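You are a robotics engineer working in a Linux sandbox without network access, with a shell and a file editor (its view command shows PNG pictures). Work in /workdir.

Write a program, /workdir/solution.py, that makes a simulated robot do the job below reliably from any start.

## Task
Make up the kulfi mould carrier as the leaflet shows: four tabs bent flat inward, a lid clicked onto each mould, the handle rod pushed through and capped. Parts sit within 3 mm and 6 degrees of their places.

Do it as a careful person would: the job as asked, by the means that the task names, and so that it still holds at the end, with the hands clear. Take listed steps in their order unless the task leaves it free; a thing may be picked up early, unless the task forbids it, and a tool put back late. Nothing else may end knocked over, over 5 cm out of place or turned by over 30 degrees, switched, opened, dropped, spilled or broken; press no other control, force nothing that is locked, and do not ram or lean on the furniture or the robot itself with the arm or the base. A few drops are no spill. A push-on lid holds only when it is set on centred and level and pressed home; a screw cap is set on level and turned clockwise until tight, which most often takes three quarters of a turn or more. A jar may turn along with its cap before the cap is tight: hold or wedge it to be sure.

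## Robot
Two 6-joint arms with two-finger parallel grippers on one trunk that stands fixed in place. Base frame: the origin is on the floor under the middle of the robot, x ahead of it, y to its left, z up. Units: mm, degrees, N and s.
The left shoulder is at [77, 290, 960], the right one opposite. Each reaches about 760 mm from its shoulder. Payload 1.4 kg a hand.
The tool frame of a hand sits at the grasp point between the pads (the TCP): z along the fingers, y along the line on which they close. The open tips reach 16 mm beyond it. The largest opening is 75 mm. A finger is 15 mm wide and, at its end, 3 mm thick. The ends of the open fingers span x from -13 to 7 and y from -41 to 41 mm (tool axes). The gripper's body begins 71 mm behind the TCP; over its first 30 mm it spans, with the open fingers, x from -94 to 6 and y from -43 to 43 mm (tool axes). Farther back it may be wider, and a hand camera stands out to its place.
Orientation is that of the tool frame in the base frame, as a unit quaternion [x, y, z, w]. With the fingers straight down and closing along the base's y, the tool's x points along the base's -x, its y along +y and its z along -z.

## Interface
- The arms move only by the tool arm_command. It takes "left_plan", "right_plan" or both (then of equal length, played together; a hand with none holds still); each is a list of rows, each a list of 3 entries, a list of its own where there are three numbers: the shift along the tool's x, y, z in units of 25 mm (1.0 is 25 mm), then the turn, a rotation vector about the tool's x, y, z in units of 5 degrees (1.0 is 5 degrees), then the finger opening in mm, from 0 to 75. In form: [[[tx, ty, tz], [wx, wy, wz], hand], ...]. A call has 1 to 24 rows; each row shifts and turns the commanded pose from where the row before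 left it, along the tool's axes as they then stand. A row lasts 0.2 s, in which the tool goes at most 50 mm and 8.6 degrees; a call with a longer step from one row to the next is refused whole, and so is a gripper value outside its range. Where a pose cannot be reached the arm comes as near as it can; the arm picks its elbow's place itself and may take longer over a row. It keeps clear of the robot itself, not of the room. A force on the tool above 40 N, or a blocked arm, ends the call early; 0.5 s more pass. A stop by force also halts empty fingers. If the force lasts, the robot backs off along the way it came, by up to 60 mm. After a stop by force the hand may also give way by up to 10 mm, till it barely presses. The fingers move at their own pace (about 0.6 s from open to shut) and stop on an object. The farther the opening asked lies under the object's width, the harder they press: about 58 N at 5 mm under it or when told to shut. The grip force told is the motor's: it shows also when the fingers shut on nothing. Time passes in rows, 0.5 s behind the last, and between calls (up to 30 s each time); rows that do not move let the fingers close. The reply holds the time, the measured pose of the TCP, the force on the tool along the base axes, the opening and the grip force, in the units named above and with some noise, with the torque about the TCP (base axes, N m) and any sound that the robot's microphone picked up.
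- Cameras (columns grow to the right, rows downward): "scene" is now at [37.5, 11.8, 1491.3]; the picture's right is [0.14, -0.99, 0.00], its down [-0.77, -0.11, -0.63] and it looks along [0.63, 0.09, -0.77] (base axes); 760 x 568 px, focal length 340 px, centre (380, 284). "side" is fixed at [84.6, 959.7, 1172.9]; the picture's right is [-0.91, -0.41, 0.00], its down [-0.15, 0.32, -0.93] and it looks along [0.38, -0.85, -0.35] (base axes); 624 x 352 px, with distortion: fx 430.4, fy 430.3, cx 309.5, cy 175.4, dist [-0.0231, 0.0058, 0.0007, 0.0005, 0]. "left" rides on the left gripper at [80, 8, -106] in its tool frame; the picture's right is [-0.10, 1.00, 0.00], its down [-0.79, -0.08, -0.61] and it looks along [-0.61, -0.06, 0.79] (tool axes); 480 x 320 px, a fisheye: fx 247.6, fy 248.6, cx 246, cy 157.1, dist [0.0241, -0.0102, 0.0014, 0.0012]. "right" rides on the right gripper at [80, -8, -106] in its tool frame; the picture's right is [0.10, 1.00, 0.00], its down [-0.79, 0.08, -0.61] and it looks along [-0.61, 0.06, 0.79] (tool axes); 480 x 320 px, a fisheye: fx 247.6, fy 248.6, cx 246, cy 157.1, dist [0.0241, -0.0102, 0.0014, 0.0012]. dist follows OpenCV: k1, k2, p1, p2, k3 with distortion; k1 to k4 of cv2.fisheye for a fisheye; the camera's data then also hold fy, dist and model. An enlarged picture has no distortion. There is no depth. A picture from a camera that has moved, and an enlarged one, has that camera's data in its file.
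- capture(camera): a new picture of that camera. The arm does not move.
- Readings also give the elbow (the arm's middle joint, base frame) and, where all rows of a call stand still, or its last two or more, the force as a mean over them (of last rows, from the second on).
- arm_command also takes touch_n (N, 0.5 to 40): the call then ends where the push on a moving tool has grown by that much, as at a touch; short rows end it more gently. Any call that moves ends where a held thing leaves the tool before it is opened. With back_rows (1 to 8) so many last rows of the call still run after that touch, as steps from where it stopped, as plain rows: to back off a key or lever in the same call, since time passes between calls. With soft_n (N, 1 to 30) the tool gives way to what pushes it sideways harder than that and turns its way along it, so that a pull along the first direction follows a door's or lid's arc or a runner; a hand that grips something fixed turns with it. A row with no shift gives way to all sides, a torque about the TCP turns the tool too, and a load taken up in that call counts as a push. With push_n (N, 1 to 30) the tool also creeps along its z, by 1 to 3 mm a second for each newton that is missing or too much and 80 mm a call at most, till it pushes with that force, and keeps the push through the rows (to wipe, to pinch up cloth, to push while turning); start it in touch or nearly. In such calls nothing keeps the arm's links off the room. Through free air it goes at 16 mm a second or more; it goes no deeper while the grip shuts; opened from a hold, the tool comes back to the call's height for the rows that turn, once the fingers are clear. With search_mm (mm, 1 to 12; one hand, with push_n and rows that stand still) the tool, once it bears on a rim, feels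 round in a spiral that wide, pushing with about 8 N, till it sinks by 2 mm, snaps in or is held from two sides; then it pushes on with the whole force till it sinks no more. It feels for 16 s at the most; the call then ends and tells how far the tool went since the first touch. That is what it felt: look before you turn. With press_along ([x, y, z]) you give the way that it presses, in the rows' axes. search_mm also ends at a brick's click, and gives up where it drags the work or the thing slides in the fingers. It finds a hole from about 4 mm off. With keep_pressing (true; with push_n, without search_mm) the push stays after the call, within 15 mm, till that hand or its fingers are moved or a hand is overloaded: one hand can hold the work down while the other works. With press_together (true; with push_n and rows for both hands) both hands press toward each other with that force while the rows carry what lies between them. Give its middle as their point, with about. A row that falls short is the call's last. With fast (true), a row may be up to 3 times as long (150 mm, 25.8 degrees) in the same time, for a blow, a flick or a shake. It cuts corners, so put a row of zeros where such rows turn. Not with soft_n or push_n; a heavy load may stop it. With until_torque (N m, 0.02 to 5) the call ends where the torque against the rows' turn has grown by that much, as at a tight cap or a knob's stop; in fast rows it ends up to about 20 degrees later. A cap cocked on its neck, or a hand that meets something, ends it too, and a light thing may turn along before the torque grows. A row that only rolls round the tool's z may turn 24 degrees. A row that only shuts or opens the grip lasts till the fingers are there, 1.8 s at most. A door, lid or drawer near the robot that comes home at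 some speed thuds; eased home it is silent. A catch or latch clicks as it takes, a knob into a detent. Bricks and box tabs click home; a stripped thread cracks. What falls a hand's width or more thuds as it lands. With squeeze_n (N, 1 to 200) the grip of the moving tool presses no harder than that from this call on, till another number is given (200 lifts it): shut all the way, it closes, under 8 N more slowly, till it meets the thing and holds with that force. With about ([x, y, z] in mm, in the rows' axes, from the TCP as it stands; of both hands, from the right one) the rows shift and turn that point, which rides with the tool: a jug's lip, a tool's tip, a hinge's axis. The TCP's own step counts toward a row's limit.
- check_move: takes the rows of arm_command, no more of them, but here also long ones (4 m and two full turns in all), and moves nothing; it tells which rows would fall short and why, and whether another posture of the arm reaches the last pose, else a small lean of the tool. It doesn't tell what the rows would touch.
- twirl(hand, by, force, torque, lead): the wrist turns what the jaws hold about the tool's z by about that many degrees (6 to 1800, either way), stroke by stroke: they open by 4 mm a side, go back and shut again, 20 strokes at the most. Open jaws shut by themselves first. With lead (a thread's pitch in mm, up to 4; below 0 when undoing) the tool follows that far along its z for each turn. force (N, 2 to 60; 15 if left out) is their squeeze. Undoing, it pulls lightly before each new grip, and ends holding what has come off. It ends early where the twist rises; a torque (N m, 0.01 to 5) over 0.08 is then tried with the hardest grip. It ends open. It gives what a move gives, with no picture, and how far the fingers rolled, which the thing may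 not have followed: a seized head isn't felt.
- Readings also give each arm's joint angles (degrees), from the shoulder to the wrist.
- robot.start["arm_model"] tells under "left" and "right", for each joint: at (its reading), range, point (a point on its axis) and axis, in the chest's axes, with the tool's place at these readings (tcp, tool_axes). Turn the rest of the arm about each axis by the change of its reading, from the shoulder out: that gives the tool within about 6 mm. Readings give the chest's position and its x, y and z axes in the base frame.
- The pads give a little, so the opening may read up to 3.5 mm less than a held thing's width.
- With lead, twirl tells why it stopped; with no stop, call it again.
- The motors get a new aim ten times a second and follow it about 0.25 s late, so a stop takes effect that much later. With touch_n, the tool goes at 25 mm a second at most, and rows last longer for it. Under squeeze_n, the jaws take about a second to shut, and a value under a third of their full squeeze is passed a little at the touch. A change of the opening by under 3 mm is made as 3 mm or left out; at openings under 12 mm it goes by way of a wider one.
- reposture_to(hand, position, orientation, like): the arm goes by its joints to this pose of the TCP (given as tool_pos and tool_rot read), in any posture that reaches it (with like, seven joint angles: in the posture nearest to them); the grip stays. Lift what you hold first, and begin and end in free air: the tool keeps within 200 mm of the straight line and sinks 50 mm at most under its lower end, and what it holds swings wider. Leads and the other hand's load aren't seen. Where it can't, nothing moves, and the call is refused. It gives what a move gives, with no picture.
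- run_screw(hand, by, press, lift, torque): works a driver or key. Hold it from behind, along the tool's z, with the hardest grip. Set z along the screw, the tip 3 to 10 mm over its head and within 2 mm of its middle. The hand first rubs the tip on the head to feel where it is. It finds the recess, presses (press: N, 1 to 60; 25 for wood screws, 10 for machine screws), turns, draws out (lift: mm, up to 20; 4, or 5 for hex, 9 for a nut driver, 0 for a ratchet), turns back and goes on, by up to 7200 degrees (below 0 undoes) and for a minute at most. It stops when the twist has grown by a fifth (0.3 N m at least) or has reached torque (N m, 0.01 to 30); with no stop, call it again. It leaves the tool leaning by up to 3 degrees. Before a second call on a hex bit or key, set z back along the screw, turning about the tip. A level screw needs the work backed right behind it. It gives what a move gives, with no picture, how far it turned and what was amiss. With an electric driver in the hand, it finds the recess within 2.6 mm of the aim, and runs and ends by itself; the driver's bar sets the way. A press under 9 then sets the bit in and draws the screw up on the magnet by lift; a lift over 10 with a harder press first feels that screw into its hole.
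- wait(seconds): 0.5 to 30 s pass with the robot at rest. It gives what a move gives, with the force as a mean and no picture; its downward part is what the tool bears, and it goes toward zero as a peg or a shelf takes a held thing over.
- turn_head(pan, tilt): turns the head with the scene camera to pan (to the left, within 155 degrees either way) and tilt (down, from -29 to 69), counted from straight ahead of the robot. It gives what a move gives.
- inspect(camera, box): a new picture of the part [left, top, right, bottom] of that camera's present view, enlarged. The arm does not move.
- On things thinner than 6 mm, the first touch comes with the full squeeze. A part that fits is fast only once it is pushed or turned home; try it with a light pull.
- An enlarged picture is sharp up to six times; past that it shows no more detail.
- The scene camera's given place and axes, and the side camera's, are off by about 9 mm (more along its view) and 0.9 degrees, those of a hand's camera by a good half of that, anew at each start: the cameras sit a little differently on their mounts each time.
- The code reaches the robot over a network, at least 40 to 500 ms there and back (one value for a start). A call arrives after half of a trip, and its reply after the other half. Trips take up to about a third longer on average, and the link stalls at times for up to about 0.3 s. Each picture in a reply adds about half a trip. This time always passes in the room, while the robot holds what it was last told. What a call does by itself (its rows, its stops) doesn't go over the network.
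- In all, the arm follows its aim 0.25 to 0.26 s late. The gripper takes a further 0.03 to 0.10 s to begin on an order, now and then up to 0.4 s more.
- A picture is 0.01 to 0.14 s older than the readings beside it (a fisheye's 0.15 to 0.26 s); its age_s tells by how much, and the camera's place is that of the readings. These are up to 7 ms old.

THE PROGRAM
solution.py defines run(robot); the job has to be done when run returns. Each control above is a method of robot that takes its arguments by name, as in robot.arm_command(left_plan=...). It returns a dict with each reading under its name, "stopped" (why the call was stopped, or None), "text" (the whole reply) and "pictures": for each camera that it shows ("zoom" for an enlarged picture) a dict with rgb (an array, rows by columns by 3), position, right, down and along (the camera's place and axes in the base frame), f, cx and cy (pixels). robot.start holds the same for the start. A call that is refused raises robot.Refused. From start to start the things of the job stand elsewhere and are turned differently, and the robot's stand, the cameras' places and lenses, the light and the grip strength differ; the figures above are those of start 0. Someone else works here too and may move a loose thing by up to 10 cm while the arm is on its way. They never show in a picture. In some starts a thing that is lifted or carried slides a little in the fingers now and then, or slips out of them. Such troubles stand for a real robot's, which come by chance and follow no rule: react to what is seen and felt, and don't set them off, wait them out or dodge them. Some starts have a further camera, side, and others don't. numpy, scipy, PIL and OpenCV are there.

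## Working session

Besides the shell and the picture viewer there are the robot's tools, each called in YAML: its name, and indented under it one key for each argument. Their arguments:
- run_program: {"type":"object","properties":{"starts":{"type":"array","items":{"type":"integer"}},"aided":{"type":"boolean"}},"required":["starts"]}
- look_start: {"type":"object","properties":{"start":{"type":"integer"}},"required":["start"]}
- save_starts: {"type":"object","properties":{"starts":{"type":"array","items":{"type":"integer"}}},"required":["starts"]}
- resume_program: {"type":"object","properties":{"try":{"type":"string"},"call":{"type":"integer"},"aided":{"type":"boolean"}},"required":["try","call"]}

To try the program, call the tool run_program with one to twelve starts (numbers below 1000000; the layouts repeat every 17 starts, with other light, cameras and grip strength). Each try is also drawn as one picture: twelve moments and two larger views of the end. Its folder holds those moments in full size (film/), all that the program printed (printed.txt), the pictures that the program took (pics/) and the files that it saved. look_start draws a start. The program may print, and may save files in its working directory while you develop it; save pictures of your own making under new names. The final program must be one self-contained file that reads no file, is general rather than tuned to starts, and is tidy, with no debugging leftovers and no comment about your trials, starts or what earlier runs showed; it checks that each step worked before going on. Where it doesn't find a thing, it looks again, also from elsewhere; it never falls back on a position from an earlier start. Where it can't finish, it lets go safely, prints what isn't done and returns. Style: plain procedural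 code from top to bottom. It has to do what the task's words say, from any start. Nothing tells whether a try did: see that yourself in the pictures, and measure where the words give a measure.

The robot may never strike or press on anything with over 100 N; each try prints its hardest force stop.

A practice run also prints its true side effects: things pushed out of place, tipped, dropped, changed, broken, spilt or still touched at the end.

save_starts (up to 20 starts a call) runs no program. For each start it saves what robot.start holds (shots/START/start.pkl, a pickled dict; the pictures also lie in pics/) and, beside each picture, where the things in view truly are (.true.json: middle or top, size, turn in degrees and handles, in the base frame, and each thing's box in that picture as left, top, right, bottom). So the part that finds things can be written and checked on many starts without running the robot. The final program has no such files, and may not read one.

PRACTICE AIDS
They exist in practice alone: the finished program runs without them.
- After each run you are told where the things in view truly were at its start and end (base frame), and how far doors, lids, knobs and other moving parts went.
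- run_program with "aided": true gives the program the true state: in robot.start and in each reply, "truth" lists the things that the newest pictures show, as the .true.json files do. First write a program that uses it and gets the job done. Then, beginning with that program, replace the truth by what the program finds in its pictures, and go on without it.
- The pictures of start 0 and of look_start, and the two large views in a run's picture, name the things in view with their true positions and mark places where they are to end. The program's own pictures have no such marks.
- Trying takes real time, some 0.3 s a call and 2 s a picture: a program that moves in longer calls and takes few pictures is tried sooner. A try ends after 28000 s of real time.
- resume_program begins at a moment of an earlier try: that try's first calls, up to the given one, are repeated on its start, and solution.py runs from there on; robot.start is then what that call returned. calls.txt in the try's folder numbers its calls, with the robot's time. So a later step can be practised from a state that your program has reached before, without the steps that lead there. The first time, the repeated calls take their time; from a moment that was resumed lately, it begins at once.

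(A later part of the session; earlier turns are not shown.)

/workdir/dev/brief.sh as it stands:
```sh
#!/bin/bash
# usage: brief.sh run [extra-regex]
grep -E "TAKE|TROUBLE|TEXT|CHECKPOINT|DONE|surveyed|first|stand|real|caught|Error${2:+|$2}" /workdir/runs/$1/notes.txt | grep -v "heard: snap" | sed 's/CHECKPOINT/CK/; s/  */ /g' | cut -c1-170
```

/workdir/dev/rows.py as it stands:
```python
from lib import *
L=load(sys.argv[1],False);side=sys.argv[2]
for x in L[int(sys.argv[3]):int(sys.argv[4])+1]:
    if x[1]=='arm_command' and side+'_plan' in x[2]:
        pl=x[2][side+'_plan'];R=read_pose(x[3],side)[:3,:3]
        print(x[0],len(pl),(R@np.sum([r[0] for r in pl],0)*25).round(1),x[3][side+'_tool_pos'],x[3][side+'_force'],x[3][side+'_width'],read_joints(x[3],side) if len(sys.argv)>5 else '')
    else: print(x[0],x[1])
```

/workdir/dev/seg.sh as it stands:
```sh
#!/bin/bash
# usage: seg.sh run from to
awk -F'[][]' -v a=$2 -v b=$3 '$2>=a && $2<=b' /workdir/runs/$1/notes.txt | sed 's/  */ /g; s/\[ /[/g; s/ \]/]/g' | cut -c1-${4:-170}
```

run_program:
  starts: [115,132,149,108,102,114,117,106,107,109,110,116]

```text
start 115: the program ran to its end; ended at 1255 s after 600 calls; force stops 0; side effects: none; picture: runs/037_start115/film.png
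truly, at the start (base frame, mm): carrier pan middle [495.0, 205.0, 786.0], turned -92.0 degrees; hole plate middle [549.0, 505.0, 824.0], turned 90.0 degrees; kulfi mould middle [376.0, 194.0, 803.0], turned -130.0 degrees; kulfi mould middle [669.0, -54.0, 803.0], turned 125.0 degrees; kulfi mould middle [600.0, 68.0, 803.0], turned 111.0 degrees; kulfi mould middle [381.0, 126.0, 803.0], turned 162.0 degrees; kulfi mould middle [591.0, -226.0, 803.0], turned 101.0 degrees; kulfi mould middle [673.0, -224.0, 803.0], turned -95.0 degrees; handle rod middle [416.0, 464.0, 780.0], turned 180.0 degrees; mould lid middle [416.0, -121.0, 766.0], turned -5.0 degrees; mould lid middle [465.0, -208.0, 766.0], turned -7.0 degrees; mould lid middle [404.0, 2.0, 766.0], turned 172.0 degrees; mould lid middle [360.0, 298.0, 766.0], turned 94.0 degrees; mould lid middle [711.0, 81.0, 766.0], turned 168.0 degrees; mould lid middle [390.0, -220.0, 766.0], turned -64.0 degrees; rod cap middle [352.0, 522.0, 768.0], turned -102.0 degrees
truly, at the end (base frame, mm): carrier pan middle [407.0, 115.0, 786.0], turned -88.0 degrees; hole plate middle [407.0, 115.0, 858.0], turned 92.0 degrees; kulfi mould middle [440.0, 174.0, 806.0], turned -135.0 degrees; kulfi mould middle [376.0, 58.0, 806.0], turned 144.0 degrees; kulfi mould middle [442.0, 57.0, 805.0], turned 87.0 degrees; kulfi mould middle [372.0, 172.0, 805.0], turned 156.0 degrees; kulfi mould middle [441.0, 117.0, 805.0], turned 143.0 degrees; kulfi mould middle [373.0, 113.0, 806.0], turned -40.0 degrees; handle rod middle [416.0, 464.0, 780.0], turned 180.0 degrees; mould lid middle [441.0, 117.0, 845.0], turned 3.0 degrees; mould lid middle [442.0, 57.0, 845.0], turned 25.0 degrees; mould lid middle [372.0, 172.0,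 845.0], turned 178.0 degrees; mould lid middle [440.0, 174.0, 845.0], turned 41.0 degrees; mould lid middle [711.0, 80.0, 766.0], turned 168.0 degrees; mould lid middle [373.0, 113.0, 845.0], turned -21.0 degrees; rod cap middle [352.0, 522.0, 768.0], turned -102.0 degrees
Taking stock, because the lid is not where it was.
Taking stock, because the lid is not where it was.
Taking stock, because the lid is not where it was.
Taking stock, because the lid is not where it was.
Taking stock, because the lid is not where it was.
Taking stock, because the lid is not where it was.
Not done: lids clicked on (5 of 6); rod through the eyes (0 of 1); cap clicked on (0 of 1).

start 132: the program ran to its end; ended at 1141 s after 576 calls; force stops 0; side effects: none; picture: runs/037_start132/film.png
truly, at the start (base frame, mm): carrier pan middle [495.0, 205.0, 786.0], turned -92.0 degrees; hole plate middle [549.0, 505.0, 824.0], turned 90.0 degrees; kulfi mould middle [376.0, 194.0, 803.0], turned -130.0 degrees; kulfi mould middle [669.0, -54.0, 803.0], turned 125.0 degrees; kulfi mould middle [600.0, 68.0, 803.0], turned 111.0 degrees; kulfi mould middle [381.0, 126.0, 803.0], turned 162.0 degrees; kulfi mould middle [591.0, -226.0, 803.0], turned 101.0 degrees; kulfi mould middle [673.0, -224.0, 803.0], turned -95.0 degrees; handle rod middle [416.0, 464.0, 780.0], turned -180.0 degrees; mould lid middle [416.0, -120.0, 766.0], turned -5.0 degrees; mould lid middle [465.0, -208.0, 766.0], turned -7.0 degrees; mould lid middle [404.0, 2.0, 766.0], turned 172.0 degrees; mould lid middle [360.0, 298.0, 766.0], turned 94.0 degrees; mould lid middle [711.0, 81.0, 766.0], turned 168.0 degrees; mould lid middle [390.0, -219.0, 766.0], turned -64.0 degrees; rod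 cap middle [351.0, 522.0, 768.0], turned -102.0 degrees
truly, at the end (base frame, mm): carrier pan middle [387.0, 88.0, 786.0], turned -91.0 degrees; hole plate middle [387.0, 88.0, 858.0], turned 89.0 degrees; kulfi mould middle [420.0, 86.0, 805.0], turned -147.0 degrees; kulfi mould middle [353.0, 32.0, 805.0], turned 143.0 degrees; kulfi mould middle [417.0, 29.0, 806.0], turned 79.0 degrees; kulfi mould middle [420.0, 146.0, 805.0], turned 145.0 degrees; kulfi mould middle [354.0, 147.0, 805.0], turned 154.0 degrees; kulfi mould middle [353.0, 90.0, 805.0], turned -42.0 degrees; handle rod middle [416.0, 464.0, 780.0], turned -180.0 degrees; mould lid middle [353.0, 90.0, 845.0], turned 13.0 degrees; mould lid middle [420.0, 86.0, 845.0], turned 35.0 degrees; mould lid middle [354.0, 147.0, 845.0], turned -170.0 degrees; mould lid middle [420.0, 146.0, 845.0], turned 52.0 degrees; mould lid middle [711.0, 81.0, 766.0], turned 168.0 degrees; mould lid middle [417.0, 29.0, 845.0], turned -23.0 degrees; rod cap middle [351.0, 522.0, 768.0], turned -102.0 degrees
Taking stock, because the lid is not where it was.
Taking stock, because the lid is not where it was.
Taking stock, because the lid is not where it was.
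Taking stock, because the lid is not where it was.
Taking stock, because the lid is not where it was.
Taking stock, because the lid is not where it was.
Not done: lids clicked on (5 of 6); rod through the eyes (0 of 1); cap clicked on (0 of 1).

start 149: the program ran to its end; ended at 1112 s after 579 calls; force stops 0; side effects: none; picture: runs/037_start149/film.png
truly, at the start (base frame, mm): carrier pan middle [495.0, 205.0, 786.0], turned -92.0 degrees; hole plate middle [549.0, 505.0, 824.0], turned 90.0 degrees; kulfi mould middle [376.0, 194.0, 803.0], turned -130.0 degrees; kulfi mould middle [669.0, -54.0, 803.0], turned 125.0 degrees; kulfi mould middle [600.0, 68.0, 803.0], turned 111.0 degrees; kulfi mould middle [381.0, 126.0, 803.0], turned 162.0 degrees; kulfi mould middle [591.0, -226.0, 803.0], turned 101.0 degrees; kulfi mould middle [673.0, -224.0, 803.0], turned -95.0 degrees; handle rod middle [416.0, 464.0, 780.0], turned 180.0 degrees; mould lid middle [416.0, -121.0, 766.0], turned -5.0 degrees; mould lid middle [465.0, -208.0, 766.0], turned -7.0 degrees; mould lid middle [404.0, 2.0, 766.0], turned 172.0 degrees; mould lid middle [360.0, 298.0, 766.0], turned 94.0 degrees; mould lid middle [711.0, 81.0, 766.0], turned 168.0 degrees; mould lid middle [390.0, -220.0, 766.0], turned -64.0 degrees; rod cap middle [352.0, 522.0, 768.0], turned -102.0 degrees
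truly, at the end (base frame, mm): carrier pan middle [395.0, 91.0, 786.0], turned -90.0 degrees; hole plate middle [394.0, 91.0, 858.0], turned 90.0 degrees; kulfi mould middle [428.0, 150.0, 805.0], turned -135.0 degrees; kulfi mould middle [363.0, 34.0, 805.0], turned 143.0 degrees; kulfi mould middle [426.0, 33.0, 805.0], turned 81.0 degrees; kulfi mould middle [426.0, 92.0, 805.0], turned 144.0 degrees; kulfi mould middle [361.0, 147.0, 805.0], turned 138.0 degrees; kulfi mould middle [361.0, 90.0, 805.0], turned -42.0 degrees; handle rod middle [416.0, 464.0, 780.0], turned 180.0 degrees; mould lid middle [361.0, 90.0, 845.0], turned 13.0 degrees; mould lid middle [426.0, 92.0, 845.0], turned 38.0 degrees; mould lid middle [361.0, 147.0, 845.0], turned 178.0 degrees; mould lid middle [428.0, 150.0, 845.0], turned 41.0 degrees; mould lid middle [711.0, 81.0, 766.0], turned 168.0 degrees; mould lid middle [426.0, 33.0, 845.0], turned -34.0 degrees; rod cap middle [352.0, 522.0, 768.0], turned -102.0 degrees
Taking stock, because the lid is not where it was.
Taking stock, because the lid is not where it was.
Taking stock, because the lid is not where it was.
Taking stock, because the lid is not where it was.
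Taking stock, because the lid is not where it was.
Taking stock, because no way to bring a lid to the carrier.
Taking stock, because the lid is not where it was.
Not done: lids clicked on (5 of 6); rod through the eyes (0 of 1); cap clicked on (0 of 1).

start 108: the program ran to its end; ended at 1040 s after 600 calls; force stops 0; side effects: none; picture: runs/037_start108/film.png
truly, at the start (base frame, mm): carrier pan middle [479.0, 187.0, 786.0], turned 174.0 degrees; hole plate middle [569.0, 512.0, 820.0], turned 92.0 degrees; kulfi mould middle [694.0, -48.0, 803.0], turned -132.0 degrees; kulfi mould middle [685.0, -208.0, 803.0], turned 1.0 degrees; kulfi mould middle [681.0, -147.0, 803.0], turned 5.0 degrees; kulfi mould middle [520.0, 48.0, 803.0], turned 85.0 degrees; kulfi mould middle [389.0, -279.0, 803.0], turned 115.0 degrees; kulfi mould middle [646.0, -267.0, 803.0], turned -98.0 degrees; handle rod middle [432.0, 429.0, 780.0], turned 161.0 degrees; mould lid middle [380.0, 3.0, 766.0], turned 81.0 degrees; mould lid middle [379.0, -150.0, 766.0], turned -72.0 degrees; mould lid middle [461.0, -276.0, 766.0], turned -17.0 degrees; mould lid middle [451.0, -16.0, 766.0], turned 169.0 degrees; mould lid middle [454.0, -112.0, 766.0], turned -97.0 degrees; mould lid middle [472.0, -203.0, 766.0], turned 177.0 degrees; rod cap middle [463.0, 38.0, 768.0], turned 178.0 degrees
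truly, at the end (base frame, mm): carrier pan middle [422.0, 160.0, 786.0], turned -89.0 degrees; hole plate middle [421.0, 160.0, 858.0], turned 91.0 degrees; kulfi mould middle [454.0, 104.0, 806.0], turned -100.0 degrees; kulfi mould middle [388.0, 161.0, 805.0], turned 43.0 degrees; kulfi mould middle [388.0, 102.0, 805.0], turned 24.0 degrees; kulfi mould middle [453.0, 220.0, 806.0], turned 102.0 degrees; kulfi mould middle [455.0, 162.0, 805.0], turned 146.0 degrees; kulfi mould middle [387.0, 220.0, 806.0], turned -48.0 degrees; handle rod middle [422.0, 162.0, 894.0], turned -179.0 degrees; mould lid middle [387.0, 219.0, 845.0], turned 100.0 degrees; mould lid middle [455.0, 162.0, 845.0], turned -56.0 degrees; mould lid middle [388.0, 161.0, 845.0], turned 26.0 degrees; mould lid middle [453.0, 220.0, 845.0], turned 163.0 degrees; mould lid middle [454.0, 104.0, 845.0], turned -88.0 degrees; mould lid middle [388.0, 102.0, 845.0], turned -128.0 degrees; rod cap middle [423.0, 40.0, 894.0], turned -179.0 degrees
Taking stock, because a pose is out of the left arm's reach.
The carrier is made up.

start 102: the program ran to its end; ended at 1086 s after 630 calls; force stops 0; side effects: none; picture: runs/037_start102/film.png
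truly, at the start (base frame, mm): carrier pan middle [515.0, 152.0, 786.0], turned -85.0 degrees; hole plate middle [533.0, 449.0, 824.0], turned -80.0 degrees; kulfi mould middle [665.0, -43.0, 803.0], turned -152.0 degrees; kulfi mould middle [682.0, -267.0, 803.0], turned 155.0 degrees; kulfi mould middle [685.0, -152.0, 803.0], turned 31.0 degrees; kulfi mould middle [479.0, -215.0, 803.0], turned 88.0 degrees; kulfi mould middle [565.0, -282.0, 803.0], turned 5.0 degrees; kulfi mould middle [438.0, -303.0, 803.0], turned 137.0 degrees; handle rod middle [407.0, 461.0, 780.0], turned -173.0 degrees; mould lid middle [392.0, 136.0, 766.0], turned -150.0 degrees; mould lid middle [381.0, 23.0, 766.0], turned 64.0 degrees; mould lid middle [417.0, -220.0, 766.0], turned -94.0 degrees; mould lid middle [467.0, -2.0, 766.0], turned -176.0 degrees; mould lid middle [482.0, -116.0, 766.0], turned -93.0 degrees; mould lid middle [408.0, -129.0, 766.0], turned -166.0 degrees; rod cap middle [611.0, 218.0, 768.0], turned 0.0 degrees
truly, at the end (base frame, mm): carrier pan middle [413.0, 107.0, 786.0], turned -89.0 degrees; hole plate middle [413.0, 107.0, 858.0], turned -89.0 degrees; kulfi mould middle [447.0, 48.0, 806.0], turned -134.0 degrees; kulfi mould middle [380.0, 105.0, 806.0], turned -150.0 degrees; kulfi mould middle [380.0, 48.0, 805.0], turned 61.0 degrees; kulfi mould middle [380.0, 164.0, 805.0], turned 130.0 degrees; kulfi mould middle [446.0, 108.0, 805.0], turned 49.0 degrees; kulfi mould middle [445.0, 166.0, 805.0], turned -169.0 degrees; handle rod middle [413.0, 109.0, 894.0], turned -179.0 degrees; mould lid middle [445.0, 166.0, 845.0], turned -168.0 degrees; mould lid middle [380.0, 105.0, 845.0], turned 45.0 degrees; mould lid middle [447.0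, 48.0, 845.0], turned -64.0 degrees; mould lid middle [380.0, 48.0, 845.0], turned -146.0 degrees; mould lid middle [380.0, 164.0, 845.0], turned -63.0 degrees; mould lid middle [446.0, 108.0, 845.0], turned -160.0 degrees; rod cap middle [415.0, -13.0, 894.0], turned 1.0 degrees
The carrier is made up.

start 114: the program ran to its end; ended at 1319 s after 652 calls; force stops 0; side effects: none; picture: runs/037_start114/film.png
truly, at the start (base frame, mm): carrier pan middle [535.0, 235.0, 786.0], turned 100.0 degrees; hole plate middle [538.0, 511.0, 819.0], turned 83.0 degrees; kulfi mould middle [692.0, -101.0, 803.0], turned -124.0 degrees; kulfi mould middle [506.0, -272.0, 803.0], turned -91.0 degrees; kulfi mould middle [686.0, -225.0, 803.0], turned -168.0 degrees; kulfi mould middle [404.0, 118.0, 803.0], turned 113.0 degrees; kulfi mould middle [553.0, -188.0, 809.0], turned -174.0 degrees; kulfi mould middle [406.0, -314.0, 803.0], turned -141.0 degrees; handle rod middle [392.0, 436.0, 780.0], turned -169.0 degrees; mould lid middle [354.0, 33.0, 766.0], turned -135.0 degrees; mould lid middle [446.0, -101.0, 766.0], turned -118.0 degrees; mould lid middle [402.0, -218.0, 766.0], turned -69.0 degrees; mould lid middle [464.0, 33.0, 766.0], turned -175.0 degrees; mould lid middle [572.0, 24.0, 766.0], turned -81.0 degrees; mould lid middle [479.0, -174.0, 766.0], turned -96.0 degrees; rod cap middle [381.0, 180.0, 768.0], turned -54.0 degrees
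truly, at the end (base frame, mm): carrier pan middle [391.0, 83.0, 786.0], turned 89.0 degrees; hole plate middle [390.0, 83.0, 858.0], turned 90.0 degrees; kulfi mould middle [355.0, 26.0, 805.0], turned -89.0 degrees; kulfi mould middle [422.0, 82.0, 805.0], turned -47.0 degrees; kulfi mould middle [356.0, 82.0, 805.0], turned -126.0 degrees; kulfi mould middle [423.0, 142.0, 805.0], turned 119.0 degrees; kulfi mould middle [357.0, 140.0, 805.0], turned -130.0 degrees; kulfi mould middle [423.0, 24.0, 805.0], turned -87.0 degrees; handle rod middle [390.0, 85.0, 894.0], turned 180.0 degrees; mould lid middle [423.0, 142.0, 845.0], turned -130.0 degrees; mould lid middle [422.0, 82.0, 845.0], turned -96.0 degrees; mould lid middle [357.0, 140.0, 845.0], turned -27.0 degrees; mould lid middle [356.0, 82.0, 845.0], turned -157.0 degrees; mould lid middle [355.0, 26.0, 845.0], turned -71.0 degrees; mould lid middle [423.0, 24.0, 845.0], turned -53.0 degrees; rod cap middle [390.0, -37.0, 894.0], turned 0.0 degrees
The carrier is made up.

start 117: the program ran to its end; ended at 1065 s after 651 calls; force stops 0; side effects: none; picture: runs/037_start117/film.png
truly, at the start (base frame, mm): carrier pan middle [537.0, 261.0, 786.0], turned -105.0 degrees; hole plate middle [526.0, 510.0, 824.0], turned -92.0 degrees; kulfi mould middle [610.0, 98.0, 803.0], turned -35.0 degrees; kulfi mould middle [691.0, -169.0, 803.0], turned -175.0 degrees; kulfi mould middle [459.0, -199.0, 803.0], turned -7.0 degrees; kulfi mould middle [522.0, 103.0, 803.0], turned 19.0 degrees; kulfi mould middle [595.0, -182.0, 803.0], turned -81.0 degrees; kulfi mould middle [505.0, -128.0, 803.0], turned 163.0 degrees; handle rod middle [420.0, 566.0, 780.0], turned 177.0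 degrees; mould lid middle [366.0, 74.0, 766.0], turned -160.0 degrees; mould lid middle [401.0, -39.0, 766.0], turned -85.0 degrees; mould lid middle [413.0, -113.0, 766.0], turned -74.0 degrees; mould lid middle [446.0, 61.0, 766.0], turned -179.0 degrees; mould lid middle [469.0, -34.0, 766.0], turned -87.0 degrees; mould lid middle [388.0, -202.0, 766.0], turned 34.0 degrees; rod cap middle [390.0, 238.0, 768.0], turned -5.0 degrees
truly, at the end (base frame, mm): carrier pan middle [406.0, 121.0, 786.0], turned -88.0 degrees; hole plate middle [407.0, 120.0, 858.0], turned -88.0 degrees; kulfi mould middle [371.0, 178.0, 805.0], turned -38.0 degrees; kulfi mould middle [377.0, 63.0, 806.0], turned -159.0 degrees; kulfi mould middle [440.0, 123.0, 806.0], turned 26.0 degrees; kulfi mould middle [439.0, 181.0, 805.0], turned 25.0 degrees; kulfi mould middle [374.0, 120.0, 805.0], turned -25.0 degrees; kulfi mould middle [441.0, 65.0, 806.0], turned -164.0 degrees; handle rod middle [408.0, 122.0, 894.0], turned -178.0 degrees; mould lid middle [371.0, 178.0, 845.0], turned -151.0 degrees; mould lid middle [377.0, 63.0, 845.0], turned -89.0 degrees; mould lid middle [439.0, 181.0, 845.0], turned -65.0 degrees; mould lid middle [440.0, 123.0, 845.0], turned 179.0 degrees; mould lid middle [374.0, 120.0, 845.0], turned -67.0 degrees; mould lid middle [442.0, 65.0, 845.0], turned 57.0 degrees; rod cap middle [413.0, 0.0, 894.0], turned 2.0 degrees
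The carrier is made up.

start 106: the program ran to its end; ended at 1098 s after 583 calls; force stops 0; side effects: none; picture: runs/037_start106/film.png
truly, at the start (base frame, mm): carrier pan middle [500.0, 47.0, 786.0], turned 94.0 degrees; hole plate middle [528.0, 375.0, 824.0], turned -100.0 degrees; kulfi mould middle [685.0, -301.0, 803.0], turned -147.0 degrees; kulfi mould middle [618.0, -84.0, 803.0], turned 102.0 degrees; kulfi mould middle [689.0, -202.0, 803.0], turned 84.0 degrees; kulfi mould middle [553.0, -163.0, 809.0], turned -90.0 degrees; kulfi mould middle [630.0, -394.0, 803.0], turned 36.0 degrees; kulfi mould middle [390.0, -242.0, 803.0], turned 68.0 degrees; handle rod middle [404.0, 321.0, 780.0], turned -177.0 degrees; mould lid middle [466.0, -227.0, 766.0], turned 114.0 degrees; mould lid middle [405.0, -123.0, 766.0], turned 105.0 degrees; mould lid middle [416.0, -330.0, 766.0], turned 172.0 degrees; mould lid middle [479.0, -139.0, 766.0], turned -85.0 degrees; mould lid middle [380.0, -35.0, 766.0], turned -101.0 degrees; mould lid middle [467.0, -402.0, 766.0], turned 167.0 degrees; rod cap middle [388.0, 79.0, 768.0], turned 145.0 degrees
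truly, at the end (base frame, mm): carrier pan middle [390.0, 66.0, 786.0], turned 90.0 degrees; hole plate middle [389.0, 66.0, 858.0], turned -89.0 degrees; kulfi mould middle [357.0, 8.0, 805.0], turned -102.0 degrees; kulfi mould middle [423.0, 8.0, 805.0], turned 133.0 degrees; kulfi mould middle [357.0, 67.0, 805.0], turned 125.0 degrees; kulfi mould middle [357.0, 125.0, 806.0], turned -59.0 degrees; kulfi mould middle [423.0, 67.0, 805.0], turned 85.0 degrees; kulfi mould middle [423.0, 125.0, 805.0], turned 103.0 degrees; handle rod middle [390.0, 68.0, 894.0], turned 1.0 degrees; mould lid middle [423.0, 8.0, 845.0], turned 146.0 degrees; mould lid middle [423.0, 125.0, 845.0], turned 112.0 degrees; mould lid middle [423.0, 67.0, 845.0], turned -146.0 degrees; mould lid middle [357.0, 125.0, 845.0], turned -54.0 degrees; mould lid middle [357.0, 67.0, 845.0], turned -96.0 degrees; mould lid middle [357.0, 8.0, 845.0], turned -151.0 degrees; rod cap middle [391.0, -54.0, 894.0], turned -179.0 degrees
Taking stock, because the mould is not where it was.
The carrier is made up.

start 107: the program ran to its end; ended at 1263 s after 676 calls; force stops 0; side effects: none; picture: runs/037_start107/film.png
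truly, at the start (base frame, mm): carrier pan middle [454.0, 237.0, 786.0], turned -179.0 degrees; hole plate middle [544.0, 580.0, 824.0], turned -96.0 degrees; kulfi mould middle [586.0, 110.0, 803.0], turned -26.0 degrees; kulfi mould middle [699.0, -56.0, 803.0], turned -88.0 degrees; kulfi mould middle [691.0, 57.0, 803.0], turned -139.0 degrees; kulfi mould middle [475.0, 124.0, 803.0], turned -34.0 degrees; kulfi mould middle [588.0, -159.0, 803.0], turned 74.0 degrees; kulfi mould middle [395.0, -219.0, 803.0], turned -93.0 degrees; handle rod middle [384.0, 495.0, 780.0], turned -172.0 degrees; mould lid middle [395.0, 55.0, 766.0], turned -90.0 degrees; mould lid middle [395.0, -23.0, 766.0], turned 117.0 degrees; mould lid middle [377.0, -93.0, 766.0], turned 90.0 degrees; mould lid middle [468.0, 27.0, 766.0], turned -92.0 degrees; mould lid middle [352.0, 125.0, 766.0], turned -20.0 degrees; mould lid middle [451.0, -140.0, 766.0], turned -112.0 degrees; rod cap middle [602.0, 301.0, 768.0], turned 22.0 degrees
truly, at the end (base frame, mm): carrier pan middle [418.0, 134.0, 786.0], turned -91.0 degrees; hole plate middle [417.0, 134.0, 858.0], turned -91.0 degrees; kulfi mould middle [452.0, 192.0, 805.0], turned 15.0 degrees; kulfi mould middle [384.0, 134.0, 805.0], turned -60.0 degrees; kulfi mould middle [448.0, 74.0, 806.0], turned -122.0 degrees; kulfi mould middle [384.0, 78.0, 805.0], turned 65.0 degrees; kulfi mould middle [450.0, 133.0, 805.0], turned 104.0 degrees; kulfi mould middle [386.0, 194.0, 805.0], turned -53.0 degrees; handle rod middle [417.0, 136.0, 894.0], turned 178.0 degrees; mould lid middle [384.0, 134.0, 845.0], turned -83.0 degrees; mould lid middle [384.0, 78.0, 845.0], turned 106.0 degrees; mould lid middle [452.0, 192.0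, 845.0], turned 81.0 degrees; mould lid middle [450.0, 133.0, 845.0], turned -72.0 degrees; mould lid middle [386.0, 194.0, 845.0], turned -14.0 degrees; mould lid middle [448.0, 74.0, 845.0], turned -103.0 degrees; rod cap middle [413.0, 14.0, 894.0], turned -2.0 degrees
Taking stock, because the mould has slipped out of the fingers.
Taking stock, because the fingers missed the lid.
The carrier is made up.

start 109: the program ran to its end; ended at 1099 s after 551 calls; force stops 0; side effects: kulfi cap is still touched; picture: runs/037_start109/film.png
truly, at the start (base frame, mm): carrier pan middle [508.0, 155.0, 786.0], turned -80.0 degrees; hole plate middle [566.0, 542.0, 819.0], turned 88.0 degrees; kulfi mould middle [691.0, -129.0, 803.0], turned 16.0 degrees; kulfi mould middle [495.0, -205.0, 803.0], turned 101.0 degrees; kulfi mould middle [666.0, -215.0, 803.0], turned -168.0 degrees; kulfi mould middle [634.0, 0.0, 803.0], turned -51.0 degrees; kulfi mould middle [616.0, -289.0, 803.0], turned 74.0 degrees; kulfi mould middle [617.0, -124.0, 809.0], turned -99.0 degrees; handle rod middle [439.0, 469.0, 780.0], turned -176.0 degrees; mould lid middle [370.0, -31.0, 766.0], turned -5.0 degrees; mould lid middle [391.0, -123.0, 766.0], turned -123.0 degrees; mould lid middle [423.0, -246.0, 766.0], turned 72.0 degrees; mould lid middle [457.0, -20.0, 766.0], turned 51.0 degrees; mould lid middle [376.0, 73.0, 766.0], turned -51.0 degrees; mould lid middle [527.0, -287.0, 766.0], turned 39.0 degrees; rod cap middle [564.0, 326.0, 768.0], turned -40.0 degrees
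truly, at the end (base frame, mm): carrier pan middle [405.0, 137.0, 786.0], turned -91.0 degrees; hole plate middle [405.0, 137.0, 858.0], turned 90.0 degrees; kulfi mould middle [370.0, 80.0, 805.0], turned 44.0 degrees; kulfi mould middle [439.0, 197.0, 805.0], turned 142.0 degrees; kulfi mould middle [372.0, 197.0, 806.0], turned -117.0 degrees; kulfi mould middle [436.0, 78.0, 805.0], turned -34.0 degrees; kulfi mould middle [370.0, 137.0, 805.0], turned 139.0 degrees; kulfi mould middle [437.0, 137.0, 805.0], turned -82.0 degrees; handle rod middle [406.0, 143.0, 894.0], turned 180.0 degrees; mould lid middle [439.0, 197.0, 845.0], turned 12.0 degrees; mould lid middle [372.0, 197.0, 845.0], turned -82.0 degrees; mould lid middle [437.0, 137.0, 845.0], turned 101.0 degrees; mould lid middle [436.0, 78.0, 845.0], turned 177.0 degrees; mould lid middle [370.0, 137.0, 845.0], turned -51.0 degrees; mould lid middle [370.0, 80.0, 845.0], turned 105.0 degrees; rod cap middle [385.0, -78.0, 807.0], turned -89.0 degrees
Taking stock, because the fingers missed the lid.
Taking stock, because a pose is out of the left arm's reach.
Taking stock, because a pose is out of the left arm's reach.
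Taking stock, because a pose is out of the left arm's reach.
Taking stock, because a pose is out of the left arm's reach.
Taking stock, because a pose is out of the left arm's reach.
Taking stock, because a pose is out of the left arm's reach.
The hands are not clear yet, because a pose is out of the left arm's reach.
The hands are not clear yet, because a pose is out of the left arm's reach.
The hands are not clear yet, because a pose is out of the left arm's reach.
Not done: cap clicked on (0 of 1).

start 110: the program ran to its end; ended at 1116 s after 654 calls; force stops 0; side effects: none; picture: runs/037_start110/film.png
truly, at the start (base frame, mm): carrier pan middle [533.0, 205.0, 786.0], turned 92.0 degrees; hole plate middle [537.0, 450.0, 824.0], turned -91.0 degrees; kulfi mould middle [502.0, -20.0, 803.0], turned -125.0 degrees; kulfi mould middle [689.0, 53.0, 803.0], turned -103.0 degrees; kulfi mould middle [678.0, -17.0, 803.0], turned 150.0 degrees; kulfi mould middle [488.0, -94.0, 803.0], turned 71.0 degrees; kulfi mould middle [690.0, -128.0, 803.0], turned 89.0 degrees; kulfi mould middle [505.0, -180.0, 803.0], turned -143.0 degrees; handle rod middle [409.0, 522.0, 780.0], turned 178.0 degrees; mould lid middle [403.0, -224.0, 766.0], turned 5.0 degrees; mould lid middle [392.0, 88.0, 766.0], turned -159.0 degrees; mould lid middle [414.0, -29.0, 766.0], turned -95.0 degrees; mould lid middle [471.0, 55.0, 766.0], turned -90.0 degrees; mould lid middle [399.0, 339.0, 766.0], turned 118.0 degrees; mould lid middle [608.0, -184.0, 766.0], turned -76.0 degrees; rod cap middle [413.0, 215.0, 768.0], turned -26.0 degrees
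truly, at the end (base frame, mm): carrier pan middle [427.0, 122.0, 786.0], turned 90.0 degrees; hole plate middle [428.0, 122.0, 858.0], turned -90.0 degrees; kulfi mould middle [459.0, 121.0, 805.0], turned -120.0 degrees; kulfi mould middle [459.0, 63.0, 806.0], turned -89.0 degrees; kulfi mould middle [393.0, 63.0, 805.0], turned 168.0 degrees; kulfi mould middle [460.0, 181.0, 805.0], turned 101.0 degrees; kulfi mould middle [395.0, 121.0, 805.0], turned 129.0 degrees; kulfi mould middle [394.0, 180.0, 805.0], turned -102.0 degrees; handle rod middle [429.0, 123.0, 894.0], turned 180.0 degrees; mould lid middle [459.0, 121.0, 845.0], turned 33.0 degrees; mould lid middle [394.0, 180.0, 845.0], turned -153.0 degrees; mould lid middle [395.0, 121.0, 845.0], turned -89.0 degrees; mould lid middle [460.0, 63.0, 845.0], turned -96.0 degrees; mould lid middle [460.0, 181.0, 845.0], turned 76.0 degrees; mould lid middle [393.0, 63.0, 845.0], turned -34.0 degrees; rod cap middle [428.0, 2.0, 894.0], turned 0.0 degrees
The carrier is made up.

start 116: the program ran to its end; ended at 1337 s after 685 calls; force stops 0; side effects: none; picture: runs/037_start116/film.png
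truly, at the start (base frame, mm): carrier pan middle [508.0, 211.0, 786.0], turned -95.0 degrees; hole plate middle [493.0, 506.0, 824.0], turned -88.0 degrees; kulfi mould middle [514.0, -253.0, 803.0], turned -177.0 degrees; kulfi mould middle [651.0, -49.0, 803.0], turned 10.0 degrees; kulfi mould middle [492.0, 58.0, 803.0], turned 145.0 degrees; kulfi mould middle [585.0, 46.0, 803.0], turned -109.0 degrees; kulfi mould middle [503.0, -75.0, 809.0], turned -90.0 degrees; kulfi mould middle [633.0, -129.0, 803.0], turned 163.0 degrees; handle rod middle [373.0, 397.0, 780.0], turned -168.0 degrees; mould lid middle [340.0, 85.0, 766.0], turned 45.0 degrees; mould lid middle [386.0, 207.0, 766.0], turned 115.0 degrees; mould lid middle [336.0, -172.0, 766.0], turned -79.0 degrees; mould lid middle [361.0, -1.0, 766.0], turned 132.0 degrees; mould lid middle [412.0, -91.0, 766.0], turned -154.0 degrees; mould lid middle [417.0, -190.0, 766.0], turned -163.0 degrees; rod cap middle [361.0, 640.0, 768.0], turned 67.0 degrees
truly, at the end (base frame, mm): carrier pan middle [402.0, 150.0, 786.0], turned -90.0 degrees; hole plate middle [402.0, 149.0, 858.0], turned -90.0 degrees; kulfi mould middle [369.0, 90.0, 805.0], turned -99.0 degrees; kulfi mould middle [435.0, 90.0, 805.0], turned 42.0 degrees; kulfi mould middle [370.0, 148.0, 805.0], turned 161.0 degrees; kulfi mould middle [370.0, 207.0, 805.0], turned -103.0 degrees; kulfi mould middle [435.0, 208.0, 805.0], turned -53.0 degrees; kulfi mould middle [436.0, 150.0, 805.0], turned -166.0 degrees; handle rod middle [403.0, 151.0, 894.0], turned 0.0 degrees; mould lid middle [370.0, 148.0, 845.0], turned 56.0 degrees; mould lid middle [435.0, 208.0, 845.0], turned 90.0 degrees; mould lid middle [370.0, 207.0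, 845.0], turned -49.0 degrees; mould lid middle [369.0, 90.0, 845.0], turned 113.0 degrees; mould lid middle [436.0, 150.0, 845.0], turned -148.0 degrees; mould lid middle [435.0, 90.0, 845.0], turned -132.0 degrees; rod cap middle [404.0, 29.0, 894.0], turned -180.0 degrees
Taking stock, because the lid is not where it was.
Taking stock, because the mould has slipped out of the fingers.
The carrier is made up.
```

```bash
cd /workdir/dev; for s in 115 132; do echo == $s; grep -A3 "DRAG" ../runs/037_start$s/notes.txt | sed 's/  */ /g' | cut -c1-190 | head -30; done; echo; ./brief.sh 037_start109 | tail -32
```

```text
== 115
[481] DRAG left 6.4 [717.97 68.55 760. ] [-48.06 13.78 0. ] [-13.4 0. 26.88] [ 0.74 -0.21 -0.64]
[487] look l 0.94/51 [-0.54 -0.57 -1.1 -0.01 0.15 -0.02] | lid 0.96/54 [ 3.65 0.72 0. -0. -0. -0. ]
[489] borne [-2.25 -0.5 1.89] [0. 0.5 5.1]
[490] drawn [-1.61 -2.13 13.02] [ 4.8 -0.8 1.2]
--
[503] DRAG left 5.7 [720.86 68.99 760. ] [-48.06 13.78 0. ] [-18.4 0. 26.88] [ 0.74 -0.21 -0.64]
[507] look l 0.98/50 [-0.02 0.12 -1.59 0.01 0.15 0.08] | lid 0.98/54 [ 0.79 -0.48 0.01 -0. -0. -0. ]
[509] borne [-1.47 -0.4 2.13] [-0.5 1.1 4.8]
[510] drawn [ 0.27 -1.72 13.31] [ 4.5 -0.8 1.9]
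--
[523] DRAG left 5.6 [721.09 68.9 760. ] [-48.06 13.78 -0. ] [-18.4 0. 26.88] [ 0.74 -0.21 -0.64]
[527] look l 0.96/50 [-1.3 -0.88 -2.1 0.02 0.22 -0.06] | lid 0.98/54 [ 1.29 0.65 0.01 -0. -0. -0. ]
[531] borne [0.98 0.25 2.42] [0.5 0.3 4.2]
[532] drawn [ 2.45 -2.93 13.74] [ 4. -1.6 2. ]
--
[545] DRAG left 5.6 [721.1 68.89 760. ] [-48.06 13.78 -0. ] [-18.4 0. 26.88] [ 0.74 -0.21 -0.64]
[549] look l 0.98/49 [-0.78 -0.49 -1.34 -0.01 0.16 -0.02] | lid 0.96/54 [ 0.9 -0.07 0.01 -0. -0. -0. ]
[551] borne [-0.52 -0.33 1.92] [-1.7 0.3 5.2]
[552] drawn [ 1.49 -1.85 13.23] [ 4.3 -1.9 1.1]
--
[565] DRAG left 5.6 [721.33 68.66 760. ] [-48.06 13.78 0. ] [-18.4 0. 26.88] [ 0.74 -0.21 -0.64]
[569] look l 0.94/50 [-0.85 -0.72 -1.48 -0. 0.18 -0.03] | lid 0.93/54 [ 0.96 0.78 0.01 -0. -0. -0. ]
[571] borne [-1.26 -0.06 2.14] [-1.4 -0.3 4.2]
[572] drawn [ 1.79 -2. 13.3 ] [ 4.7 -1.4 1. ]
--
[585] DRAG left 5.6 [721.3 68.64 760. ] [-48.06 13.78 -0. ] [-18.4 0. 26.88] [ 0.74 -0.21 -0.64]
[589] look l 0.96/48 [-0.36 -0.34 -1.6 0.02 0.17 0.02] | lid 0.93/54 [ 0.73 0.19 0.01 -0. -0. -0. ]
[591] borne [-0.39 1.34 1.46] [ 9.1 -3.1 3.2]
[592] drawn [ 1.48 -0.5 13. ] [ 9.2 -4.7 -0.9]
== 132
[457] DRAG left 6.7 [718.7 93.31 760. ] [-78.25 16.63 0. ] [-8.4 0. 26.88] [ 0.75 -0.16 -0.64]
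[463] look l 0.96/28 [-0.54 -0.39 -1.62 -0.02 0.17 -0. ] | lid 0.96/54 [ 3.28 0.64 0.01 -0. -0. -0. ]
[465] borne [0.43 1.39 2.73] [-1.8 0.9 5.1]
[466] drawn [ 1.06 -2.96 13.78] [ 4.6 -0.8 1.7]
--
[479] DRAG left 6.0 [721.87 93.8 760. ] [-78.25 16.63 -0. ] [-13.4 0. 26.88] [ 0.75 -0.16 -0.64]
[483] look l 1.00/31 [ 0.12 0.44 -1.89 0.02 0.16 0.08] | lid 0.98/54 [ 0.37 -1.04 0.01 -0. -0. -0. ]
[485] borne [-0.21 -1.42 2.98] [0.8 0.2 4.9]
[486] drawn [ 2.64 -3.76 14.27] [ 3.9 -1. 1.2]
--
[499] DRAG left 6.0 [721.81 93.85 760. ] [-78.25 16.63 -0. ] [-13.4 0. 26.88] [ 0.75 -0.16 -0.64]
[503] look l 1.00/28 [-0.61 -0.4 -2. 0. 0.2 -0.02] | lid 0.96/54 [ 0.66 -0.33 0.01 -0. -0. -0. ]
[505] borne [ 0.69 -0.84 3.61] [-4.9 2.3 4.9]
[506] drawn [ 0.76 -1.79 14.32] [ 6.4 -0.7 1.1]
--
[519] DRAG left 6.0 [721.78 93.84 760. ] [-78.25 16.63 -0. ] [-13.4 0. 26.88] [ 0.75 -0.16 -0.64]
[523] look l 1.00/27 [-0.72 -0.55 -1.77 0. 0.19 -0.04] | lid 0.94/54 [ 0.45 0.11 0.01 -0. -0. -0. ]
[525] borne [ 0.7 -0.31 3.82] [-9.5 3.9 6. ]
[526] drawn [ 3.06 -1.98 14.29] [ 2.3 -0.1 2.1]
--
[539] DRAG left 6.0 [721.79 93.84 760. ] [-78.25 16.63 -0. ] [-13.4 0. 26.88] [ 0.75 -0.16 -0.64]
[543] look l 0.97/35 [-0.44 -0.54 -1.35 -0.02 0.18 -0.02] | lid 0.94/54 [ 0.3 0.25 0.01 -0. -0. -0. ]
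[547] borne [ 3.54 -2.13 3.09] [-13.5 4.3 5.9]
[548] drawn [ 6.45 -4.31 13.81] [ 3.4 -1. 0.8]
--
[561] DRAG left 6.0 [721.82 93.82 760. ] [-78.25 16.63 -0. ] [-13.4 0. 26.88] [ 0.75 -0.16 -0.64]
[565] look l 0.96/28 [-0.24 -0.21 -1.36 -0.01 0.14 0.01] | lid 0.96/54 [ 0.36 -0.1 0.01 -0. -0. -0. ]
[567] borne [-1.6 0.41 2.92] [ 3.1 -1.5 4.1]
[568] drawn [-0.43 -1.72 13.87] [ 4.2 -1.5 1. ]

[86] CK fitplate 181.70_408.9_199.8
[173] surveyed {} []
[174] CK surveyagain 371.90_200.3_200.2
[174] TAKE right mould [ 495. -207. 760.] tilt 48 merit 4.9 [442. 193. 761.]
[190] mould caught [-0.3 0.97 48.67 0.46 -0.15 0.08]
[203] TAKE right mould [ 666. -217. 760.] tilt 40 merit 5.4 [375. 198. 762.]
[226] TAKE right mould [ 617. -126. 766.] tilt 40 merit 5.1 [440. 136. 762.]
[248] TAKE right mould [ 616. -290. 760.] tilt 30 merit 5.7 [373. 138. 762.]
[266] TAKE left mould [635. -3. 760.] tilt 55 merit 0.3 [438. 78. 762.]
[290] TAKE right mould [ 692. -132. 760.] tilt 55 merit 3.5 [373. 80. 762.]
[319] CK setmoulds 643.70_200.3_201.8
[319] TAKE left lid [371. -33. 760.] tilt 10 merit 6.8 [442. 193. 839.]
[339] TAKE left lid [ 392. -124. 760.] tilt 20 merit 5.6 [377. 197. 839.]
[358] TAKE right lid [ 423. -247. 760.] tilt 30 merit 4.8 [441. 136. 839.]
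[378] TAKE right lid [ 372. -341. 760.] tilt 30 merit 6.2 [373. 138. 839.]
[397] TAKE left lid [458. -22. 760.] tilt 10 merit 1.9 [438. 78. 839.]
[432] TAKE right lid [ 528. -289. 760.] tilt 45 merit 3.1 [373. 79. 839.]
[441] TROUBLE the fingers missed the lid ['wrapped', 'press_lids', 'press_lid', 'take', 'take']
[448] surveyed {} []
[449] CK surveyagain 916.50_199.4_201.3
[449] TAKE right lid [ 479. -229. 760.] tilt 20 merit 6.3 [373. 79. 839.]
[471] CK presslids 963.60_199.4_204.0
[471] TAKE left rod [434. 576. 780.] tilt 49 merit 4.5 [410. 248. 894.]
[532] CK pushrod 1056.90_404.3_314.7
[532] TAKE left cap [565. 324. 760.] tilt 10 merit 7.8 [391. -80. 760.]
[543] TROUBLE a pose is out of the left arm's reach ['press_cap', 'clear_away', 'set_down', 'arrive', 'glide', 'motors_for']
[544] TROUBLE a pose is out of the left arm's reach ['free_hands', 'set_down', 'travel']
[545] TROUBLE a pose is out of the left arm's reach ['free_hands', 'set_down', 'travel']
[546] TROUBLE a pose is out of the left arm's reach ['free_hands', 'set_down', 'travel']
[547] TROUBLE a pose is out of the left arm's reach ['free_hands', 'set_down', 'travel']
[548] TROUBLE a pose is out of the left arm's reach ['free_hands', 'set_down', 'travel']
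[551] real 2410.4544146060944 ['cap clicked on (0 of 1)']
```

```bash
cd /workdir/dev; ./seg.sh 037_start109 532 546; ./seg.sh 037_start109 432 448 | grep -v seat; python rows.py 037_start109 left 533 546;  python rows.py 037_start109 right 433 443; ./brief.sh 037_start108 | grep -B3 -A3 TROUBLE; ./brief.sh 037_start107 | grep -B1 -A3 TROUBLE;  ./brief.sh 037_start116 | grep -B1 -A3 TROUBLE; ./brief.sh 037_start106 | grep -B1 -A3 TROUBLE
```

```text
[532] CHECKPOINT pushrod 1056.90_404.3_314.7
[532] TAKE left cap [565. 324. 760.] tilt 10 merit 7.8 [391. -80. 760.]
[536] look l 0.82/56 [-0.46 -2.09 -0.87 -0.21 0.09 -0.06] | cap 1.00/40 [0.07 0.81 -0. 0. -0. -0.]
[543] load cap 1.00 [1.98 -0.17 -1.22 0.07 -11.78 0.01]
[543] look l 0.82/122 [0.07 0.47 -0.18 0.04 0.03 0.03]
[543] TROUBLE a pose is out of the left arm's reach ['press_cap', 'clear_away', 'set_down', 'arrive', 'glide', 'motors_for']
[544] TROUBLE a pose is out of the left arm's reach ['free_hands', 'set_down', 'travel']
[545] TROUBLE a pose is out of the left arm's reach ['free_hands', 'set_down', 'travel']
[546] TROUBLE a pose is out of the left arm's reach ['free_hands', 'set_down', 'travel']
[432] TAKE right lid [528. -289. 760.] tilt 45 merit 3.1 [373. 79. 839.]
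[436] look r 0.93/127 [0.3 0.36 -0.43 0.17 0.01 0.04] | lid 0.94/54 [-7.41 8.32 0.01 -0. -0. -0.]
[441] TROUBLE the fingers missed the lid ['wrapped', 'press_lids', 'press_lid', 'take', 'take']
[448] head | plate 0.89/204 [-0.4 -0.25 -0.32 -0.05 -0. -0.2]
[448] surveyed {} []
533 arm_command
534 2 [0. 0. 0.] [404.4, 257.2, 957.8] [0.9, 0.1, 0.0] 35.9 
535 17 [  96.6  -38.7 -176.6] [559.9, 323.2, 826.6] [11.0, 0.1, -0.7] 35.9 
536 capture
537 4 [  2.4   5.3 -22.8] [563.0, 328.0, 805.6] [0.0, 0.1, 1.0] 35.9 
538 6 [ -0.6   0.4 -24.2] [562.6, 328.2, 781.9] [0.3, 0.4, 0.9] 35.9 
539 2 [0. 0. 0.] [562.2, 328.2, 780.8] [-2.9, -0.1, -1.0] 18.4 
540 5 [ 0.2 -0.2 39.5] [558.8, 327.7, 811.6] [0.5, 1.3, -0.8] 18.4 
541 24 [-320.1 -271.    21.8] [379.0, -74.1, 839.3] [-4.7, 4.2, -0.8] 18.4 
542 1 [  2.9  -3.6 -16. ] [381.3, -79.5, 824.7] [4.9, -4.6, -0.2] 18.4 
543 capture
544 wait
545 wait
546 wait
433 arm_command
434 2 [0. 0. 0.] [202.3, -536.1, 1010.7] [0.0, -0.2, 0.1] 60.4 
435 23 [ 260.1  270.  -125.3] [520.4, -283.5, 826.7] [-3.6, -0.3, 0.9] 60.4 
436 capture
437 5 [ -9.3   7.5 -27.8] [510.5, -277.2, 798.0] [0.7, -0.1, 0.5] 60.4 
438 5 [  0.4   1.2 -20.3] [511.6, -275.7, 776.6] [0.2, 0.2, 0.4] 60.4 
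439 2 [0.1 0.  0.8] [511.6, -275.3, 776.7] [1.2, -0.5, -0.4] 60.4 
440 2 [0. 0. 0.] [512.0, -275.6, 777.0] [-0.3, -0.4, 0.6] 0.0 
441 2 [0. 0. 0.] [511.6, -275.4, 776.7] [-0.2, 0.2, 1.0] 59.7 
442 wait
443 7 [  7.4 -10.2  45.8] [516.1, -285.5, 818.1] [-0.3, -0.5, -1.5] 59.7 
[245] TAKE right mould [ 391. -277. 760.] tilt 40 merit 5.0 [455. 162. 762.]
[267] TAKE right mould [ 688. -207. 760.] tilt 40 merit 5.0 [389. 164. 763.]
[287] TAKE left mould [697. -47. 760.] tilt 61 merit -0.2 [455. 106. 763.]
[293] TROUBLE a pose is out of the left arm's reach ['wrapped', 'set_moulds', 'set_mould', 'take', 'take', 'arrive', 'glide', 'motors_for']
[300] surveyed {} []
[301] CK surveyagain 527.90_187.8_196.6
[301] TAKE left mould [697. -47. 760.] tilt 61 merit 0.6 [456. 106. 763.]
[241] TEXT stopped in row 4 (left hand): the held thing left the tool; the commanded pose is now the measured one
[241] TROUBLE the mould has slipped out of the fingers ['wrapped', 'set_moulds', 'set_mould', 'travel', 'play']
[258] surveyed {} [(np.float64(0.85), array([463.12, 313.33, 771.95]))]
[259] CK surveyagain 518.90_227.9_211.8
[259] TAKE left mould [569. 109. 760.] tilt 30 merit 4.8 [435. 190. 762.]
--
[437] TAKE right lid [ 436. -141. 760.] tilt 38 merit 5.6 [369. 191. 839.]
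[445] TROUBLE the fingers missed the lid ['wrapped', 'press_lids', 'press_lid', 'take', 'take']
[452] surveyed {} []
[453] CK surveyagain 871.80_224.9_212.0
[453] TAKE right lid [ 397. -378. 760.] tilt 38 merit 5.6 [369. 190. 839.]
[27] TAKE right lid [340. 86. 760.] tilt 10 merit 7.6 [ 358. -260. 760.]
[31] TROUBLE the lid is not where it was ['wrapped', 'place_pan', 'clear_away', 'take', 'take', 'hover_over']
[37] surveyed {} []
[38] CK surveyagain 98.70_204.9_204.1
[38] TAKE right mould [493. 60. 760.] tilt 30 merit 6.2 [ 358. -260. 760.]
--
[253] TEXT stopped in row 5 (right hand): the held thing left the tool; the commanded pose is now the measured one
[253] TROUBLE the mould has slipped out of the fingers ['wrapped', 'set_moulds', 'set_mould', 'take', 'take', 'draw_back', 'glide', 'play']
[261] surveyed {} []
[262] CK surveyagain 521.60_201.3_198.4
[262] TAKE right mould [504. -74. 766.] tilt 48 merit 4.8 [438. 208. 763.]
[242] TAKE right mould [626. -74. 760.] tilt 40 merit 5.4 [432. 76. 762.]
[245] TROUBLE the mould is not where it was ['wrapped', 'set_moulds', 'set_mould', 'take', 'take', 'hover_over']
[253] surveyed {} []
[254] CK surveyagain 499.10_193.7_200.1
[254] TAKE right mould [ 639. -384. 760.] tilt 40 merit 5.0 [431. 75. 761.]
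```

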